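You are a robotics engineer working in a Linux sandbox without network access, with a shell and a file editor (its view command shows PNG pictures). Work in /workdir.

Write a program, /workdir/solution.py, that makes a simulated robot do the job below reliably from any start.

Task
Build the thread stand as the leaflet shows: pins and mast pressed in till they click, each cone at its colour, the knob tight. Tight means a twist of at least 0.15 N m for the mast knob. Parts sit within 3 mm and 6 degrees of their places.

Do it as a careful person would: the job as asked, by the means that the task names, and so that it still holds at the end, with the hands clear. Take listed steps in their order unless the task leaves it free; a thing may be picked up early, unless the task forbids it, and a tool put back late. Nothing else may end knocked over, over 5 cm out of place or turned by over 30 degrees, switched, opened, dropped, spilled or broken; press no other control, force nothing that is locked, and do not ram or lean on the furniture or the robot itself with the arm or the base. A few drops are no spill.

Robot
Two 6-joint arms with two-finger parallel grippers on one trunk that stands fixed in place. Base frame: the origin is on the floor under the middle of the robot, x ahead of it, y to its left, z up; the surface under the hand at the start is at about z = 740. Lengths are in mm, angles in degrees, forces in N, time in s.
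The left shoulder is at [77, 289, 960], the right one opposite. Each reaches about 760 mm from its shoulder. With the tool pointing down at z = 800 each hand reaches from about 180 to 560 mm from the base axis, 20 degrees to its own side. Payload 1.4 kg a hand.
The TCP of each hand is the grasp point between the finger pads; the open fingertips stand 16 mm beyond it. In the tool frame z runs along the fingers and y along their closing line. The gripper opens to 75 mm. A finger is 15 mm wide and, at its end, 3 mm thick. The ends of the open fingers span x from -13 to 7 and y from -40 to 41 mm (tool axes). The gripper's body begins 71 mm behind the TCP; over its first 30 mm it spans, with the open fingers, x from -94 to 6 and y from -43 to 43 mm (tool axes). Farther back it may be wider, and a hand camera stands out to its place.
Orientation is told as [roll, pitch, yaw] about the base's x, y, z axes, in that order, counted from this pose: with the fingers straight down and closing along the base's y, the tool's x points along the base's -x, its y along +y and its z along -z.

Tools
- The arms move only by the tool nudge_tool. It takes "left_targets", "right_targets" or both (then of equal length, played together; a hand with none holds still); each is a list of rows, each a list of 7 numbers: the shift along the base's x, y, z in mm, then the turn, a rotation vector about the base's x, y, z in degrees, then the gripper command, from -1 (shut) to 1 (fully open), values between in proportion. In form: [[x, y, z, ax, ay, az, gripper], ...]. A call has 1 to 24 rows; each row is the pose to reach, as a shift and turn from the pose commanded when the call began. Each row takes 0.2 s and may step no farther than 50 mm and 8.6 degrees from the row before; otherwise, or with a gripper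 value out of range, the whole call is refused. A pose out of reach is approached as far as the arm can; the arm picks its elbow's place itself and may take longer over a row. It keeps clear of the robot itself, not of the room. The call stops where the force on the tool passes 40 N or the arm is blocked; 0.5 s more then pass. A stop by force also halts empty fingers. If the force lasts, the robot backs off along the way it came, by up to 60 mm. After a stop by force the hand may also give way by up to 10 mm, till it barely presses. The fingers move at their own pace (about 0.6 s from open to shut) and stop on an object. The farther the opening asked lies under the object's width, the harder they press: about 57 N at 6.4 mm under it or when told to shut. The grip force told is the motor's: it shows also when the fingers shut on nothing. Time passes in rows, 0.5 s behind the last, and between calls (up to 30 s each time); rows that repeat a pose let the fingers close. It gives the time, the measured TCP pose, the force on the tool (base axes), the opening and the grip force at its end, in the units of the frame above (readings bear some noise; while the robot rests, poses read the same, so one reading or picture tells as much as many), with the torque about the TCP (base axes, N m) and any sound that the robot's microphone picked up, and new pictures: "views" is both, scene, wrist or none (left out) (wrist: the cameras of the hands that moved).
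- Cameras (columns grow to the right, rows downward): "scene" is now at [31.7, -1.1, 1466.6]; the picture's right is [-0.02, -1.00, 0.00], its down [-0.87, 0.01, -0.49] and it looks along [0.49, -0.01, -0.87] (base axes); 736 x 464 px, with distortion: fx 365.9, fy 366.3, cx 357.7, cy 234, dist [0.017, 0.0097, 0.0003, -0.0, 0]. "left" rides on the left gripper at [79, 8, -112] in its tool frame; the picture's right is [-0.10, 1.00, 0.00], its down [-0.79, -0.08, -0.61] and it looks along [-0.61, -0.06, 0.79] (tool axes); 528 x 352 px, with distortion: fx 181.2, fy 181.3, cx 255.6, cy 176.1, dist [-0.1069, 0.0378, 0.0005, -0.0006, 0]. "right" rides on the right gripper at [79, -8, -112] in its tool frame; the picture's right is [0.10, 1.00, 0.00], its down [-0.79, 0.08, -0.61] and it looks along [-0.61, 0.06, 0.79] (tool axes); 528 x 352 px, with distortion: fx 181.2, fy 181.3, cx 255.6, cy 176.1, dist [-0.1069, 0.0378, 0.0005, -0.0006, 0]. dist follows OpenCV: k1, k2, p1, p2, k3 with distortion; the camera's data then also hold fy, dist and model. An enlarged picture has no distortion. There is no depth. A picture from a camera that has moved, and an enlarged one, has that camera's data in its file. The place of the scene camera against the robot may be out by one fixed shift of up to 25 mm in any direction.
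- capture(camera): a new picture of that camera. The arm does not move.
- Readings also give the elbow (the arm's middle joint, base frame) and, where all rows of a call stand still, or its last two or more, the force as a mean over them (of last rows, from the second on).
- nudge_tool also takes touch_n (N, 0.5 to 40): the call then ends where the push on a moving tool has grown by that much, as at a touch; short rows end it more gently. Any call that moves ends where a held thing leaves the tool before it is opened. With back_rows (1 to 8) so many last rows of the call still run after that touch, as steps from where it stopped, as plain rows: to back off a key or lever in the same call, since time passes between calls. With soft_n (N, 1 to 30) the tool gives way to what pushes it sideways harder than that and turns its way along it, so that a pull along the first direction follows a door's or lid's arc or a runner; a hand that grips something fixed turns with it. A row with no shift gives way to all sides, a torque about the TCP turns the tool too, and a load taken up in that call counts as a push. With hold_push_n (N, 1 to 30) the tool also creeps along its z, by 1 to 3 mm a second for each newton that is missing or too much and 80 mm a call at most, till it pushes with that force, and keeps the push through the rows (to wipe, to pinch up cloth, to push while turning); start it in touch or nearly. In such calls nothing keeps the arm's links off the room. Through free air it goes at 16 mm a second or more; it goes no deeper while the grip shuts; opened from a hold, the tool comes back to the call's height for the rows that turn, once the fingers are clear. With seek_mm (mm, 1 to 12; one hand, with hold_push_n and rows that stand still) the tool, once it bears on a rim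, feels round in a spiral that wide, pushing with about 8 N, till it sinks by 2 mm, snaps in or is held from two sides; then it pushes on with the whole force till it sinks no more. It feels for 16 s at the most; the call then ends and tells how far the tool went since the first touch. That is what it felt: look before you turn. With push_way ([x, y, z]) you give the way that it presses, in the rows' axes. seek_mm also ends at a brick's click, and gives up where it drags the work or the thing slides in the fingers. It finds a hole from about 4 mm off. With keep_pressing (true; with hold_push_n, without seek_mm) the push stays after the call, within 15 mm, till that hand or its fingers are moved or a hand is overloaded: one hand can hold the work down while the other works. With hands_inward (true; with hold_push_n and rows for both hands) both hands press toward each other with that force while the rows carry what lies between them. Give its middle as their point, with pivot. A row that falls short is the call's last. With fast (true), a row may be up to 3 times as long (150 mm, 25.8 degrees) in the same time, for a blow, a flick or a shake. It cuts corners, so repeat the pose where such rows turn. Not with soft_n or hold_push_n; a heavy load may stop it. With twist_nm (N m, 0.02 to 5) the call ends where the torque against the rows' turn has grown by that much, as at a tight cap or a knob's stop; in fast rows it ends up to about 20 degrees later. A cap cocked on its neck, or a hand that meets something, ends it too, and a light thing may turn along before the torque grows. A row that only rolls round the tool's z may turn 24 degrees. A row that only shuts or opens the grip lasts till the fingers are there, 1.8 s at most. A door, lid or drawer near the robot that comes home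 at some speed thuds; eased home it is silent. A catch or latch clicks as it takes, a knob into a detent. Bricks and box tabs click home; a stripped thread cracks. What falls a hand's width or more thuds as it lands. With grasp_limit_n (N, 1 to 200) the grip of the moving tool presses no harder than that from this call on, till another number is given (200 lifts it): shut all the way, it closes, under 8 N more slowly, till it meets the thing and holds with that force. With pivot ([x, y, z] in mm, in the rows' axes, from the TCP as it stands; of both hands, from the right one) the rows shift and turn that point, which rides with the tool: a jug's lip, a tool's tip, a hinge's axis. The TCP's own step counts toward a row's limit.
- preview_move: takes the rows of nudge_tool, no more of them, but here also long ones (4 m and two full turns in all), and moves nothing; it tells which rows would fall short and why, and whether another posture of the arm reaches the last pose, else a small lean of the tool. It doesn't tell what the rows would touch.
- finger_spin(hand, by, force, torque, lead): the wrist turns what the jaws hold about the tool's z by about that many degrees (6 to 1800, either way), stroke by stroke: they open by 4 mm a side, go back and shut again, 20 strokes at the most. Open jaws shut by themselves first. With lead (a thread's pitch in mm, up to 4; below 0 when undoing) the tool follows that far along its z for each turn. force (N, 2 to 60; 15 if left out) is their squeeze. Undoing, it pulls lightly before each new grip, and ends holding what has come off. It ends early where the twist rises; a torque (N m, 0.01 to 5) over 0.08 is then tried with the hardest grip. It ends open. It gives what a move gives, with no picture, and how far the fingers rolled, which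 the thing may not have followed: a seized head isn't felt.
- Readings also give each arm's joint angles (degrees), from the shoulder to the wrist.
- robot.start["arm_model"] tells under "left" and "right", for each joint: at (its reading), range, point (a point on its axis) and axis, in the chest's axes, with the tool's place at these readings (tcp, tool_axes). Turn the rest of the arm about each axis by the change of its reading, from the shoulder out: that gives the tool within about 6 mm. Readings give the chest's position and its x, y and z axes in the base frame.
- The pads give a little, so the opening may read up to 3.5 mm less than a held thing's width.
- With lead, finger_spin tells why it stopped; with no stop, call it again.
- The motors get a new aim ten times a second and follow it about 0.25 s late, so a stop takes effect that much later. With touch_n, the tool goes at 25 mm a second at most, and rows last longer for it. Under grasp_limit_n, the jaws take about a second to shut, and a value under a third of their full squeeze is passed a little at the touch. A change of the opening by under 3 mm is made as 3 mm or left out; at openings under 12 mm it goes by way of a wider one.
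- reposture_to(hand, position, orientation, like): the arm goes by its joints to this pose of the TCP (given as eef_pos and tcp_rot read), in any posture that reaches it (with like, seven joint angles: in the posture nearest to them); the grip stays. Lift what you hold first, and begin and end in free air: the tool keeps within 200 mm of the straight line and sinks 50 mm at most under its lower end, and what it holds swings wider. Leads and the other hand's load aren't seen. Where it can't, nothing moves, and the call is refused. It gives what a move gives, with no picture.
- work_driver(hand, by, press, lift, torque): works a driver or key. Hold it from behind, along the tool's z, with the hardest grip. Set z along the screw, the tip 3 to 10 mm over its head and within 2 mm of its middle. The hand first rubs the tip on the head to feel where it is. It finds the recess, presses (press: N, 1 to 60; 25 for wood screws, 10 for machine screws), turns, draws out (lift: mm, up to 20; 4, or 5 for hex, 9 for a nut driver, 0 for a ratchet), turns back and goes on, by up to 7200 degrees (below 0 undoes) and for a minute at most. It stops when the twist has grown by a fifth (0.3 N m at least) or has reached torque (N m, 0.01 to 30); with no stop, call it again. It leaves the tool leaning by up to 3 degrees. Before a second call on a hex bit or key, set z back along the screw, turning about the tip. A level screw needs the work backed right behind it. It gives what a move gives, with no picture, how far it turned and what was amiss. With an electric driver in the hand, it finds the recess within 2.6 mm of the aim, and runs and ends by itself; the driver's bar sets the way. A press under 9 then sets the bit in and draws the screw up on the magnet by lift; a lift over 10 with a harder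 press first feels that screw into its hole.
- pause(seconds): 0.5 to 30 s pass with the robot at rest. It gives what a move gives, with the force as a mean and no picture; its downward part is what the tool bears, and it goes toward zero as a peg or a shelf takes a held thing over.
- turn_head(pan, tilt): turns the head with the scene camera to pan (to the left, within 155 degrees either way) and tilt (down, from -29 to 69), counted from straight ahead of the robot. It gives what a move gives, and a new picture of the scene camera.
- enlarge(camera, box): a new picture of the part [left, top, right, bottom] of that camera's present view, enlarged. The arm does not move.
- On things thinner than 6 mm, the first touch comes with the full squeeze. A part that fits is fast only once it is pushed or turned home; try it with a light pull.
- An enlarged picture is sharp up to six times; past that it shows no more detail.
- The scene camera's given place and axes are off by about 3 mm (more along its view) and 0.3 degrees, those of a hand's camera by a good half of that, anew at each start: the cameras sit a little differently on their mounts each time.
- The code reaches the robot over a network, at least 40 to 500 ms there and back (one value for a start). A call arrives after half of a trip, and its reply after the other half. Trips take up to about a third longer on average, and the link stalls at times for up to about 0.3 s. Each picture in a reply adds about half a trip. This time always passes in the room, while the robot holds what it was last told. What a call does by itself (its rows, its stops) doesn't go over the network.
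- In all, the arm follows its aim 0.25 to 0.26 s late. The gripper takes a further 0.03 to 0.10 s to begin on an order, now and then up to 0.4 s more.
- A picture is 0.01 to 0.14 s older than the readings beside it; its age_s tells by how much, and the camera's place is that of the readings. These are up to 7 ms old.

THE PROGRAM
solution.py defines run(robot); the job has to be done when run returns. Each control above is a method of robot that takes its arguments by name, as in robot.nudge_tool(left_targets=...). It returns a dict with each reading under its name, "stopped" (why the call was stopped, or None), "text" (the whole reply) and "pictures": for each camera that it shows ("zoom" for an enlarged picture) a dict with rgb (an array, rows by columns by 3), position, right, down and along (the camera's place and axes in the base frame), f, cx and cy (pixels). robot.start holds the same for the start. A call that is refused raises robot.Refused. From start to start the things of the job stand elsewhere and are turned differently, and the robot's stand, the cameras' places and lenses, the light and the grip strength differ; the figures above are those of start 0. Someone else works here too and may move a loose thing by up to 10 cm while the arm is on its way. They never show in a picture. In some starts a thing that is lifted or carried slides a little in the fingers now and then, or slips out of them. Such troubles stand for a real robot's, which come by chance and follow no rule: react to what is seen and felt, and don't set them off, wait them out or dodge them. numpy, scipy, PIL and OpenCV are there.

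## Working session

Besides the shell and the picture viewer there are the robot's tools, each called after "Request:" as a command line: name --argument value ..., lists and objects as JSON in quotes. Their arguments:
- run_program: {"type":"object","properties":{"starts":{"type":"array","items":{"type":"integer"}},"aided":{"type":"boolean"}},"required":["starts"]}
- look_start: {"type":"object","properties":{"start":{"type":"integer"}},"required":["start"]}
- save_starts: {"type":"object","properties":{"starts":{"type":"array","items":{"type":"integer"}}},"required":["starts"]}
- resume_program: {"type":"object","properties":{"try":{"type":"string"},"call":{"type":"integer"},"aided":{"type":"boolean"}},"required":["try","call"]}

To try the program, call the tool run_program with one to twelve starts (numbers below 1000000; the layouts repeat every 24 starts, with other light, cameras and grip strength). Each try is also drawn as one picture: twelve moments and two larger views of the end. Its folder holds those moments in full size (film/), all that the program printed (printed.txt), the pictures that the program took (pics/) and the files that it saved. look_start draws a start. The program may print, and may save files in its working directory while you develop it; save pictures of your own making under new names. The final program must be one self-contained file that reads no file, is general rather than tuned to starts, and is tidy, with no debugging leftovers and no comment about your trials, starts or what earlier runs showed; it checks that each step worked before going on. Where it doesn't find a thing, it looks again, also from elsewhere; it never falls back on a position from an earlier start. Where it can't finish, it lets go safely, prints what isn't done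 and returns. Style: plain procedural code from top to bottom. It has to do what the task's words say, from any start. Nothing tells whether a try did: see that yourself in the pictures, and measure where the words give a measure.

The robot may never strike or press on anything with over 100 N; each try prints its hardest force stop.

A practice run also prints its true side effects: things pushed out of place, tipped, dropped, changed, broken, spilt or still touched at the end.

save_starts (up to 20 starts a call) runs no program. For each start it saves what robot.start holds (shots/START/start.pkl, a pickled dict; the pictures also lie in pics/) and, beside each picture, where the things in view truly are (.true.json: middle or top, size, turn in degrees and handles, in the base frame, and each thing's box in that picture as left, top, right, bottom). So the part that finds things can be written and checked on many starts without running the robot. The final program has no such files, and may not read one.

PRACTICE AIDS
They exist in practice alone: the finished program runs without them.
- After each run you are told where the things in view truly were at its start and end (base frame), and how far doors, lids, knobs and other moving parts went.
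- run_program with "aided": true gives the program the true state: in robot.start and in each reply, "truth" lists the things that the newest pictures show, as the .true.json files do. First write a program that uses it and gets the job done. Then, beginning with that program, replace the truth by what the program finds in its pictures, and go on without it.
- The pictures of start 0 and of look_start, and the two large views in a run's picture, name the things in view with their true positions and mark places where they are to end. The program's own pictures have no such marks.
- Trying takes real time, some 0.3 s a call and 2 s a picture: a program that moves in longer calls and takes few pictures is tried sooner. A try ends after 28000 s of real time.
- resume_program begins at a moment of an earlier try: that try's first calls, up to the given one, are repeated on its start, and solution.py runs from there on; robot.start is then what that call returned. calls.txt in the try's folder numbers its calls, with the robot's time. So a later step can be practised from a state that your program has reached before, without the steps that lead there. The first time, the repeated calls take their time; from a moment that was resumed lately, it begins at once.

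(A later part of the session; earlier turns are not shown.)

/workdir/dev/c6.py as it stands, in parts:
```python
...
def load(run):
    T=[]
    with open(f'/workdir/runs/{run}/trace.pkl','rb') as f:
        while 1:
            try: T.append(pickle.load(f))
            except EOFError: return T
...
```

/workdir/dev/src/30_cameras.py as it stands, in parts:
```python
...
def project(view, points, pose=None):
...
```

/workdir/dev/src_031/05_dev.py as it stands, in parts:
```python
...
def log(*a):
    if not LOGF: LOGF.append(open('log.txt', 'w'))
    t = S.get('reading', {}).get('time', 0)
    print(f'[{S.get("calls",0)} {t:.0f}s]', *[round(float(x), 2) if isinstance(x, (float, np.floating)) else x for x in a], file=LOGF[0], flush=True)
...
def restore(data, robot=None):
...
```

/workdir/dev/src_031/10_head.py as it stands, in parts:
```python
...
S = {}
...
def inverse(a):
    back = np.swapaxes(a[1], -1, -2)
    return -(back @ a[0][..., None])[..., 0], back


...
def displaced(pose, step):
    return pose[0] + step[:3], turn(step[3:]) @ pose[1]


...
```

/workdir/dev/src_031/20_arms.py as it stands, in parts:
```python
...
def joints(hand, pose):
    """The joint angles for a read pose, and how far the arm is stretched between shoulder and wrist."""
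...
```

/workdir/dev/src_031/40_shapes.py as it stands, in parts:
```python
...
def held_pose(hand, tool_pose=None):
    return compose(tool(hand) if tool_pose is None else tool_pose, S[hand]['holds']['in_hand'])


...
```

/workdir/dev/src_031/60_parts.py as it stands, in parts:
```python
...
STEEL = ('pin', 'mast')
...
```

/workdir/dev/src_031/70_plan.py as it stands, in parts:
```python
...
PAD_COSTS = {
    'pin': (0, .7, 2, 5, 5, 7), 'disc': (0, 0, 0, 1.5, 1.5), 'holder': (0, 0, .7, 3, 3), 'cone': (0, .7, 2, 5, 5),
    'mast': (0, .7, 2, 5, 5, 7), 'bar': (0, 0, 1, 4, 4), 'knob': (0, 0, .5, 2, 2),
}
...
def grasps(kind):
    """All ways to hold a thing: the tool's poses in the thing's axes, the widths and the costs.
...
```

View /tmp/m.png

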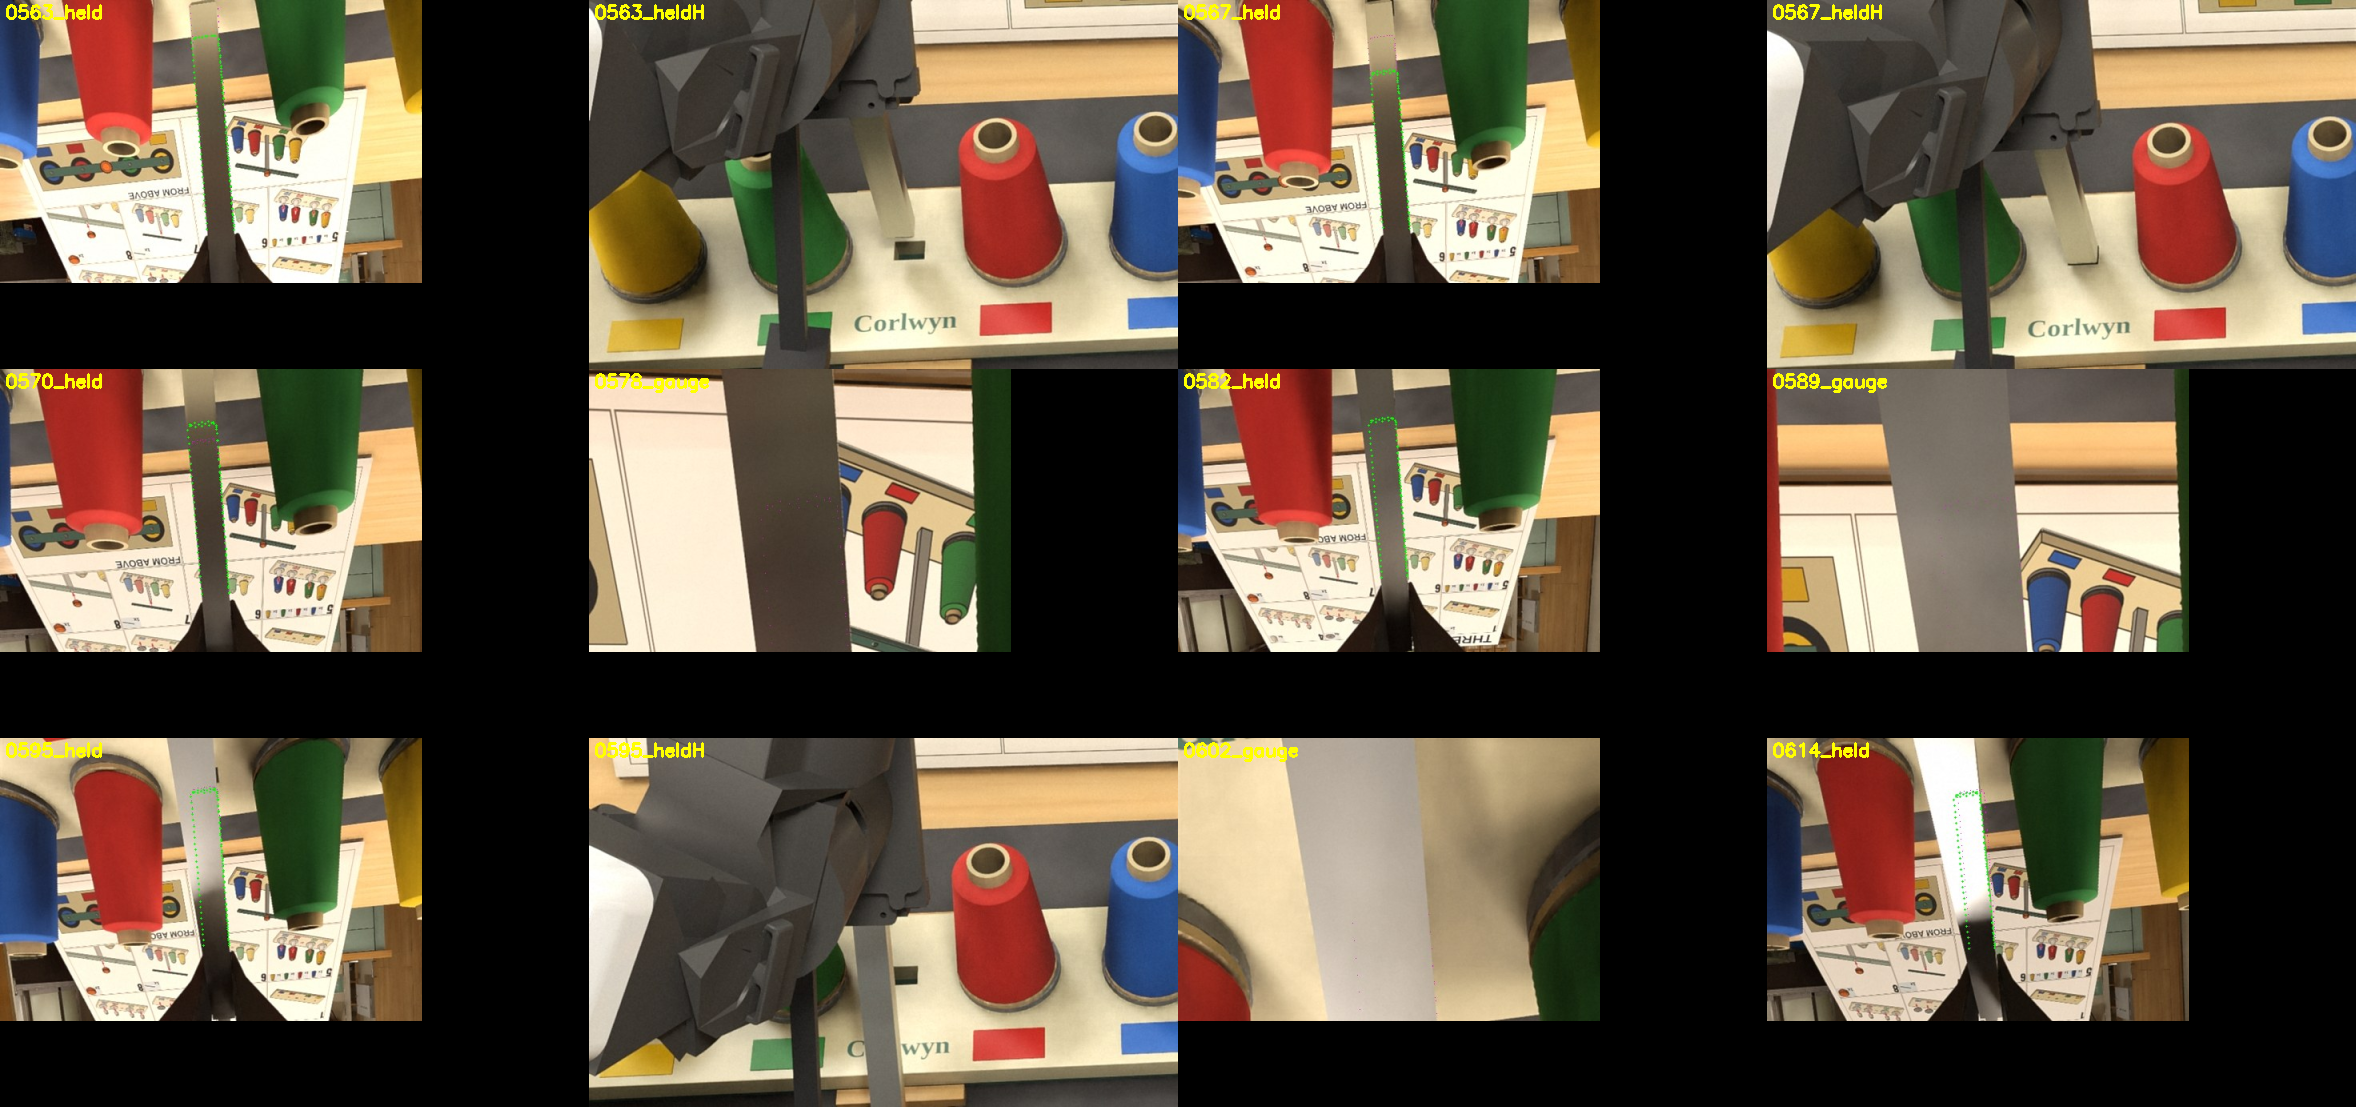

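```bash
cd /workdir/dev; grep -h "PLAN mast\|PLAN mirror" ../runs/0[23][0-9]_start*/log.txt | grep last | sed -E 's/ +/ /g; s/.*PLAN //; s/from.*grip//; s/margin [0-9]+ J \[[^]]*\]//g; s/cpu.*//' | sort | awk '{$3=""; print}' | sort | uniq -c | sort -k1 -n -r | head -50; cat > b3.py <<'E'
from off import *
v,t=restore('../runs/033_start130/0563_held.pkl')
print(t['in_hand'][0], project(v,[held_pose('left')[0]]), v['rgb'].shape, v['f'],v['cx'],v['cy'])
L=S['left']['lens']; print(project(L,[t['in_hand'][0]],S['left']['mount']))
for kind in STEEL:
  poses,w,c=grasps(kind)
  inv=inverse(poses)
  px=project(L,inv[0],S['left']['mount']); px2=project(L,inv[0]-15*inv[1][:,:,2],S['left']['mount'])
  seen=set()
  for k in range(0,len(w),len(PAD_COSTS[kind])):
    tilt=np.degrees(np.arctan2(-inv[1][k][0,2],-inv[1][k][2,2]))
    if -80<tilt<80 and (kind=='pin' or w[k]<12): print(kind,round(poses[0][k][2]),round(tilt),px[k].round(),px2[k].round(),end=' | ')
  print()
E
python3 b3.py
```

```text
     18 mast right  [ -3.2 0. 110.5] tilt 30 > tilt 30
     18 mast right  [ -3.1 0. 110.9] tilt 23 > tilt 23
      5 mast right  [ -3.2 0. 109.6] tilt 45 > tilt 45
      4 mast right  [ -5.7 0. 142.8] tilt 30 > tilt 30
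      4 mast right  [ -3.2 0. 138.5] tilt 30 > tilt 30
      4 mast right  [ -3.2 0. 138.1] tilt 38 > tilt 38
      3 mast right  [ -3.1 -0. 110.9] tilt 23 > tilt 23
      2 mirror right  [ 0. 14. 81.2] tilt 30 > tilt 60
      2 mirror right  [ 0. 11. 116.5] tilt 37 > tilt 52
      2 mast right  [ 0. 1.5 112.8] tilt 22 > tilt 23
      2 mast right  [ 0. -3.2 109.6] tilt 45 > tilt 45
      2 mast right  [ -3.2 0. 110.1] tilt 38 > tilt 38
      2 mast right  [ -3.2 -0. 138.5] tilt 30 > tilt 30
      2 mast right  [ -3.2 -0. 110.5] tilt 30 > tilt 30
      2 mast right  [ -3.1 0. 110.9] tilt 22 > tilt 23
      2 mast right  [ -3.1 -0. 110.9] tilt 22 > tilt 23
      2 mast right  [ -0. -3.2 110.1] tilt 37 > tilt 38
      2 mast left  [ -3.1 0. 137.2] tilt 53 > tilt 52
      1 mirror right  [-14. 0. 81.2] tilt 30 > tilt 60
      1 mirror right  [-14. 0. 79.3] tilt 23 > tilt 68
      1 mirror right  [-14. 0. 139.2] tilt 30 > tilt 60
      1 mirror right  [-14. -0. 79.3] tilt 22 > tilt 68
      1 mirror right  [ 0. 14. 111.2] tilt 30 > tilt 60
      1 mirror right  [ -0. 10. 145.9] tilt 45 > tilt 45
      1 mirror left  [-9.7 2.6 77.9] tilt 47 > tilt 45
      1 mirror left  [-7. 1.9 78.7] tilt 40 > tilt 52
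      1 mirror left  [ 0. 11. 144.5] tilt 38 > tilt 52
      1 mast right  [-14. 0. 81.2] tilt 30 > tilt 60
      1 mast right  [-14. 0. 137.3] tilt 23 > tilt 68
      1 mast right  [-14. 0. 109.3] tilt 22 > tilt 68
      1 mast right  [-13.8 -0. 135.5] tilt 15 > tilt 75
      1 mast right  [ 0. -3.2 110.5] tilt 30 > tilt 30
      1 mast right  [ 0. -3.2 110.1] tilt 37 > tilt 38
      1 mast right  [ -7.7 0. 146.3] tilt 30 > tilt 30
      1 mast right  [ -7.7 0. 118.3] tilt 30 > tilt 30
      1 mast right  [ -6.2 0. 142. ] tilt 38 > tilt 38
      1 mast right  [ -3.2 -0. 138.1] tilt 38 > tilt 38
      1 mast right  [ -3.2 -0. 110.1] tilt 38 > tilt 38
      1 mast right  [ -3.2 -0. 109.6] tilt 45 > tilt 45
      1 mast right  [ -0. -1.5 112.8] tilt 23 > tilt 23
[107.4   0.   84.2] [[254.3   2.2]] (354, 528, 3) 322.8 278.1 339.5
[[243.2   0.3]]
pin 63 -75 [261. 205.] [262. 211.] | pin 63 -68 [261. 198.] [262. 203.] | pin 63 -60 [261. 191.] [261. 195.] | pin 63 -53 [260. 184.] [261. 187.] | pin 63 -45 [260. 177.] [260. 178.] | pin 63 -38 [259. 170.] [260. 170.] | pin 63 -30 [259. 163.] [259. 162.] | pin 63 -23 [258. 156.] [258. 154.] | pin 63 -15 [257. 148.] [258. 145.] | pin 62 -7 [257. 141.] [257. 137.] | pin 62 0 [256. 134.] [256. 129.] | pin 62 7 [255. 127.] [255. 120.] | pin 61 15 [255. 121.] [254. 112.] | pin 61 23 [254. 114.] [253. 104.] | pin 60 30 [253. 108.] [252.  96.] | pin 60 38 [252. 102.] [251.  88.] | pin 60 45 [251.  97.] [250.  81.] | pin 59 53 [250.  92.] [249.  74.] | pin 59 60 [250.  88.] [248.  67.] | pin 58 68 [249.  85.] [247.  62.] | pin 58 75 [248.  83.] [245.  58.] | pin 51 -75 [261. 199.] [262. 206.] | pin 51 -68 [260. 193.] [261. 199.] | pin 51 -60 [260. 188.] [261. 192.] | pin 51 -53 [260. 182.] [260. 185.] | pin 51 -45 [259. 176.] [260. 177.]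 | pin 51 -38 [259. 170.] [259. 170.] | pin 51 -30 [258. 163.] [259. 163.] | pin 51 -23 [258. 157.] [258. 155.] | pin 51 -15 [257. 151.] [257. 148.] | pin 50 -7 [257. 145.] [257. 140.] | pin 50 0 [256. 140.] [256. 133.] | pin 50 7 [255. 134.] [255. 126.] | pin 49 15 [255. 128.] [254. 119.] | pin 49 23 [254. 123.] [254. 112.] | pin 48 30 [254. 118.] [253. 105.] | pin 48 38 [253. 114.] [252.  99.] | pin 48 45 [252. 110.] [251.  93.] | pin 47 53 [252. 106.] [250.  88.] | pin 47 60 [251. 104.] [249.  84.] | pin 46 68 [250. 102.] [248.  80.] | pin 46 75 [250. 102.] [247.  78.] | pin 73 -75 [262. 209.] [263. 215.] | pin 73 -68 [262. 201.] [262. 206.] | pin 73 -60 [261. 194.] [262. 197.] | pin 73 -53 [261. 186.] [261. 188.] | pin 73 -45 [260. 178.] [261. 179.] | pin 73 -38 [260. 170.] [260. 170.] | pin 73 -30 [259. 162.] [259. 161.] | pin 73 -23 [258. 154.] [259. 152.] | pin 73 -15 [258. 146.] [258. 143.] | pin 72 -7 [257. 138.] [257. 134.] | pin 72 0 [256. 130.] [256. 125.] | pin 72 7 [255. 123.] [255. 116.] | pin 71 15 [254. 115.] [254. 107.] | pin 71 23 [253. 107.] [253.  98.] | pin 70 30 [252. 100.] [252.  88.] | pin 70 38 [252.  93.] [251.  79.] | pin 70 45 [250.  86.] [249.  70.] | pin 69 53 [249.  80.] [248.  62.] | pin 69 60 [248.  74.] [247.  54.] | pin 68 68 [247.  69.] [245.  46.] | pin 68 75 [246.  66.] [244.  40.] | 
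mast 113 -75 [264. 223.] [265. 228.] | mast 113 -68 [263. 213.] [264. 216.] | mast 113 -60 [263. 202.] [263. 205.] | mast 113 -53 [262. 192.] [263. 193.] | mast 113 -45 [261. 181.] [262. 182.] | mast 113 -38 [261. 171.] [261. 171.] | mast 113 -30 [260. 160.] [260. 160.] | mast 113 -23 [259. 150.] [259. 149.] | mast 113 -15 [258. 139.] [258. 137.] | mast 112 -7 [257. 128.] [257. 125.] | mast 112 0 [256. 118.] [256. 114.] | mast 112 7 [255. 106.] [255. 101.] | mast 111 15 [254.  95.] [253.  89.] | mast 111 23 [252.  83.] [252.  76.] | mast 110 30 [251.  71.] [250.  62.] | mast 110 38 [249.  59.] [249.  48.] | mast 110 45 [248.  46.] [247.  33.] | mast 109 53 [246.  33.] [245.  16.] | mast 109 60 [244.  19.] [242.  -2.] | mast 108 68 [241.   5.] [239. -23.] | mast 108 75 [239. -10.] [235. -48.] | mast 83 -75 [263. 213.] [263. 219.] | mast 83 -68 [262. 205.] [263. 209.] | mast 83 -60 [262. 196.] [262. 199.] | mast 83 -53 [261. 188.] [262. 190.] | mast 83 -45 [261. 179.] [261. 180.] | mast 83 -38 [260. 170.] [260. 171.] | mast 83 -30 [259. 162.] [260. 161.] | mast 83 -23 [258. 153.] [259. 151.] | mast 83 -15 [258. 144.] [258. 142.] | mast 82 -7 [257. 136.] [257. 132.] | mast 82 0 [256. 127.] [256. 122.] | mast 82 7 [255. 118.] [255. 112.] | mast 81 15 [254. 109.] [254. 102.] | mast 81 23 [253. 101.] [253.  92.] | mast 80 30 [252.  92.] [251.  81.] | mast 80 38 [251.  84.] [250.  71.] | mast 80 45 [250.  75.] [249.  61.] | mast 79 53 [249.  68.] [247.  50.] | mast 79 60 [247.  60.] [246.  40.] | mast 78 68 [246.  54.] [244.  30.] | mast 78 75 [245.  49.] [242.  21.] | mast 141 -75 [265. 231.] [266. 235.] | mast 141 -68 [264. 219.] [265. 222.] | mast 141 -60 [264. 207.] [264. 209.] | mast 141 -53 [263. 195.] [263. 196.] | mast 141 -45 [262. 183.] [262. 184.] | mast 141 -38 [261.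 171.] [261. 171.] | mast 141 -30 [260. 159.] [260. 159.] | mast 141 -23 [259. 147.] [259. 146.] | mast 141 -15 [258. 135.] [258. 134.] | mast 140 -7 [257. 123.] [257. 121.] | mast 140 0 [256. 111.] [256. 107.] | mast 140 7 [255.  98.] [255.  93.] | mast 139 15 [253.  84.] [253.  79.] | mast 139 23 [252.  70.] [251.  63.] | mast 138 30 [250.  55.] [250.  47.] | mast 138 38 [248.  39.] [247.  29.] | mast 138 45 [246.  21.] [245.   8.] | mast 137 53 [243.   1.] [242. -16.] | mast 137 60 [240. -22.] [238. -47.] | mast 136 68 [236. -51.] [233. -94.] | mast 136 75 [231. -94.] [ 222. -179.] | 
```

```bash
cd /workdir/dev; cat > b4.py <<'E'
from off import *
import pickle
f=open('../runs/033_start133/trace.pkl','rb'); T={}
while True:
    try: e=pickle.load(f); T[e[0]]=e
    except EOFError: break
v,t=restore('../runs/033_start133/0599_held.pkl')
for c in (592,593,594):
    n,kw,r,cm=T[c]; print(c,r['right_joint angles'],r['right_eef_pos'])
    for row in kw['right_targets'][:9]:
        p=displaced(cm['right'][0],np.array(row[:6])); print('    ',p[0],joints('right',p)[0],joints('right',p)[1].round())
print(S['right']['errors'])
E
python3 b4.py
```

```text
592 [-4.1, -9.0, 0.0, 132.6, 65.1, 54.2, -92.6] [246.5, -251.5, 903.3]
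     [ 244.6 -253.3  890.5] [ -4.6  -7.7 134.6  62.5  54.2 -92.7] 255.0
     [ 244.5 -253.3  897.1] [ -4.6  -8.4 133.6  64.2  54.2 -92.7] 259.0
     [ 244.2 -253.3  906. ] [ -4.6  -9.2 132.1  66.5  54.2 -92.7] 265.0
593 [-16.8, -27.5, 0.0, 123.3, 87.3, 45.0, -108.5] [228.9, -259.1, 1007.8]
     [ 246.4 -253.5  932.2] [ -7.3 -13.9 130.1  71.2  51.3 -97.4] 273.0
     [ 243.9 -256.2  959.1] [ -10.6  -18.5  127.7   76.8   48.9 -101.8] 282.0
     [ 238.5 -257.6  985.6] [ -13.8  -23.   125.3   82.3   46.4 -106.2] 291.0
     [ 230.4 -257.4 1011.2] [ -17.1  -27.5  122.9   87.9   44.  -110.6] 299.0
     [ 220.  -255.1 1035.6] [ -20.4  -32.1  120.5   93.5   41.6 -115. ] 308.0
     [ 207.7 -250.4 1058.4] [ -23.6  -36.6  118.1   99.1   39.1 -119.4] 317.0
     [ 230.3 -255.1 1069.4] [ -18.2  -29.5  111.2   96.2   42.1 -111.5] 341.0
     [ 253.4 -252.  1080.8] [ -12.8  -23.   104.2   94.4   44.1 -104.8] 364.0
     [ 278.7 -243.9 1089.6] [ -7.4 -16.4  97.3  92.6  46.1 -98.1] 385.0
594 [-16.7, -27.7, 0.0, 123.0, 87.7, 45.0, -108.8] [228.1, -258.3, 1009.4]
     [ 214.7 -263.1 1026.1] [ -19.9  -28.5  119.5   95.4   45.6 -113.5] 312.0
     [ 201.3 -264.1 1044.1] [ -22.9  -29.1  115.8  102.9   45.7 -117.9] 325.0
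     [ 187.  -262.8 1062.2] [ -25.9  -29.8  112.1  110.5   45.9 -122.2] 338.0
     [ 211.6 -267.9 1068.1] [ -20.7  -24.1  106.9  106.4   47.2 -114.7] 355.0
     [ 235.1 -267.  1074.2] [ -15.6  -19.   101.6  103.3   48.5 -108.3] 372.0
     [ 260.3 -261.5 1078.9] [ -10.5  -13.9   96.4  100.2   49.8 -101.9] 388.0
     [ 286.4 -250.8 1082.2] [ -5.4  -8.8  91.2  97.1  51.1 -95.5] 403.0
     [ 312.4 -234.8 1084.1] [ -0.3  -3.7  85.9  94.1  52.4 -89.1] 417.0
     [ 337.3 -213.3 1084.5] [  4.8   1.4  80.7  91.   53.7 -82.7] 431.0
[ -0.4   0.6   0.3  -6.4  -2.   -3.2 -12.7  -1.2   8.1   0.6   0.2  -0.3   0.4  -0.2  -0.1   0.8   0.1  -0.5  -0.2  -0.2  -0. ]
```

```bash
cd /workdir/dev; python3 - <<'E'
import glob,re
rows=[]
for f in sorted(glob.glob('/workdir/runs/03[02-3]_start*/log.txt')+glob.glob('/workdir/runs/029_start*/log.txt')):
    cur=None; L=open(f).read().split('\n')
    for i,l in enumerate(L):
        if '==== PLAN' in l: cur=l.split('PLAN')[1].split()[0]
        if cur=='knob' and 'say dip [' in l:
            n=[float(x) for x in re.findall(r'-?\d+\.?\d*',l.split('say dip')[1])]
            p=next((x for x in L[i+1:i+3] if 'PULL' in x),'')
            nxt=next((x for x in L[i+1:] if 'offer' in x or 'DONE' in x or 'TROUBLE' in x),'')
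            rows.append((n[2],f.split('/')[3][:3]+f.split('start')[1][:3],round((n[0]**2+n[1]**2)**.5,1),'read',n[5],'tilt',n[6],'F',n[9],re.sub(' +',' ',p.split('PULL')[-1]),'DONE' if 'DONE' in nxt else ''))
for r in sorted(rows):
    if r[0]>-.3: print(*r)
print(len(rows))
E
```

```text
-0.2 02920/ 0.6 read -0.2 tilt 0.59 F -0.4  
0.0 03096/ 0.8 read 1.3 tilt 0.71 F 0.0  
0.2 030119 0.8 read 1.8 tilt 1.18 F 5.4  
0.2 033127 1.8 read 1.5 tilt 1.44 F 0.3  [ 2. 0.1 12. ] [-3.1, -1.9, -1.2] False 
0.8 033137 0.9 read 0.9 tilt 0.74 F 1.4  [ 1.6 0.4 11.7] [-3.7, -1.6, -0.8] False 
1.0 033146 0.3 read 2.8 tilt 1.22 F 3.1  [-1.1 0.5 5.5] [-0.6, 0.2, -1.5] True DONE
1.3 02931/ 1.4 read 2.8 tilt 0.67 F 1.2  
1.3 033125 0.9 read 3.2 tilt 1.46 F 1.5  [ 0.4 -0.2 7.7] [-0.9, -0.2, -2.1] False 
1.4 033124 0.8 read 2.7 tilt 0.78 F -0.1  [ 0.9 -0.2 9.3] [-2.3, -0.7, -1.7] False 
1.4 033134 0.3 read 2.1 tilt 1.17 F 4.0  [ 1.8 2. 12.2] [1.3, 0.3, -0.1] False 
1.4 033146 0.9 read 2.6 tilt 0.46 F 2.1  [-0.8 -1.3 7.6] [1.0, 0.8, -0.6] False 
1.5 02920/ 2.5 read 2.4 tilt 0.27 F 2.5  
1.5 030107 0.9 read 3.1 tilt 0.67 F 2.7  DONE
1.5 033134 0.5 read 2.7 tilt 1.1 F 4.3  [-0.8 -0.5 4.5] [-1.0, -1.4, -2.1] True DONE
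1.5 033139 2.1 read 4.2 tilt 1.71 F 1.3  [ 2. -0.3 8.6] [-1.9, -0.4, -0.7] False 
1.5 033146 1.0 read 2.6 tilt 0.62 F 2.3  [ 1.7 0.6 10.5] [-0.2, 0.7, -0.5] False 
1.6 02920/ 1.5 read 2.6 tilt 1.41 F 0.1  DONE
1.6 033124 2.4 read 2.0 tilt 0.7 F -1.0  [ 4.3 0.8 12.5] [-4.6, -1.6, -2.1] False 
1.6 033125 1.7 read 3.0 tilt 0.74 F 8.1  [-0.7 -1.5 5.4] [-0.7, -0.5, -1.0] True DONE
1.6 033139 1.6 read 0.9 tilt 0.53 F 7.3  [-0.1 -0.6 5.3] [-0.2, 0.5, -0.6] True 
1.7 033124 1.4 read 3.2 tilt 0.65 F 2.0  [ 0.5 -0.7 9.1] [-1.6, -1.6, 0.0] False 
1.7 033146 1.2 read 2.2 tilt 0.56 F 6.8  [ 1.2 -0.1 11.3] [0.0, 0.4, 0.4] False 
1.8 033124 0.2 read 2.8 tilt 1.68 F 3.1  [ 1. -0.9 8.9] [0.4, -0.4, -0.8] False 
1.8 033130 0.5 read 2.9 tilt 0.82 F 8.6  [ 0.7 -0.1 8.6] [-4.2, 1.2, -1.7] False 
1.9 033124 0.3 read 2.4 tilt 0.63 F 1.5  DONE
1.9 033128 1.4 read 2.9 tilt 0.43 F 1.3  [ 2.5 -0.3 9.9] [-2.6, -0.6, -1.3] False 
1.9 033128 1.5 read 3.5 tilt 0.72 F 1.0  [-0.6 -0.6 6.6] [-2.4, -0.6, -1.7] False 
1.9 033139 2.0 read 3.8 tilt 0.26 F 4.4  DONE
2.0 030102 1.3 read 2.8 tilt 0.72 F 0.1  DONE
2.0 033127 0.9 read 2.5 tilt 0.52 F 4.9  [0.4 1.7 8.2] [-3.4, -1.0, -1.2] False 
2.0 033140 0.9 read 0.3 tilt 0.63 F 12.5  [0.7 0.9 6.7] [-0.5, -1.2, -1.2] False 
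2.1 02931/ 1.4 read 3.5 tilt 0.23 F 3.1  DONE
2.1 030108 1.3 read 3.3 tilt 0.58 F 2.5  DONE
2.1 030112 1.1 read 2.9 tilt 0.28 F 3.5  DONE
2.1 030114 1.1 read 2.2 tilt 0.49 F 2.7  DONE
2.1 03096/ 1.3 read 2.7 tilt 0.81 F 2.7  DONE
2.1 03099/ 0.9 read 3.2 tilt 0.61 F 6.6  DONE
2.1 033130 0.6 read 2.6 tilt 0.84 F 6.6  [-1.2 0.5 7.2] [-2.1, -0.6, -1.8] False 
2.1 033139 1.1 read 2.9 tilt 1.36 F 4.0  [2.5 0.4 7.7] [-1.4, -0.1, -1.9] False 
2.2 030119 0.8 read 2.5 tilt 0.45 F -2.3  DONE
2.2 033134 0.6 read 3.4 tilt 0.65 F 6.3  [-0.6 1. 7.1] [-2.7, 1.0, -0.9] False 
2.2 033137 1.6 read 2.8 tilt 0.35 F 2.8  [1.6 1.5 9.7] [-1.7, -2.0, -2.3] False 
2.3 030105 1.3 read 3.5 tilt 0.68 F 1.5  DONE
2.3 033127 1.4 read 4.0 tilt 0.4 F 4.7  [0.2 1.1 7. ] [-1.3, -0.9, -1.7] False 
2.3 033128 1.4 read 3.1 tilt 0.4 F 0.4  DONE
2.3 033130 0.6 read 2.9 tilt 0.55 F 3.9  DONE
2.3 033134 1.2 read 3.3 tilt 0.35 F 1.0  [ 0.4 -0.2 9.9] [-3.1, 1.8, -1.2] False 
2.4 02927/ 1.8 read 2.3 tilt 0.92 F 5.3  DONE
2.5 033133 0.9 read 3.9 tilt 0.45 F 9.1  [-1.3 1.3 8.8] [-1.1, 1.0, -0.9] False 
2.6 033140 0.4 read 3.6 tilt 3.23 F 5.7  DONE
2.7 033140 1.4 read 3.2 tilt 0.7 F 0.2  [-2.5 -2.2 7.9] [-0.8, -0.6, -1.3] False 
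2.8 033137 0.9 read 3.3 tilt 0.47 F 4.0  [0.2 0.1 6.4] [-2.3, -0.8, -1.8] False 
2.8 033137 1.9 read 2.9 tilt 0.27 F 5.2  DONE
3.0 02924/ 0.9 read 3.2 tilt 1.57 F 3.2  DONE
102
```

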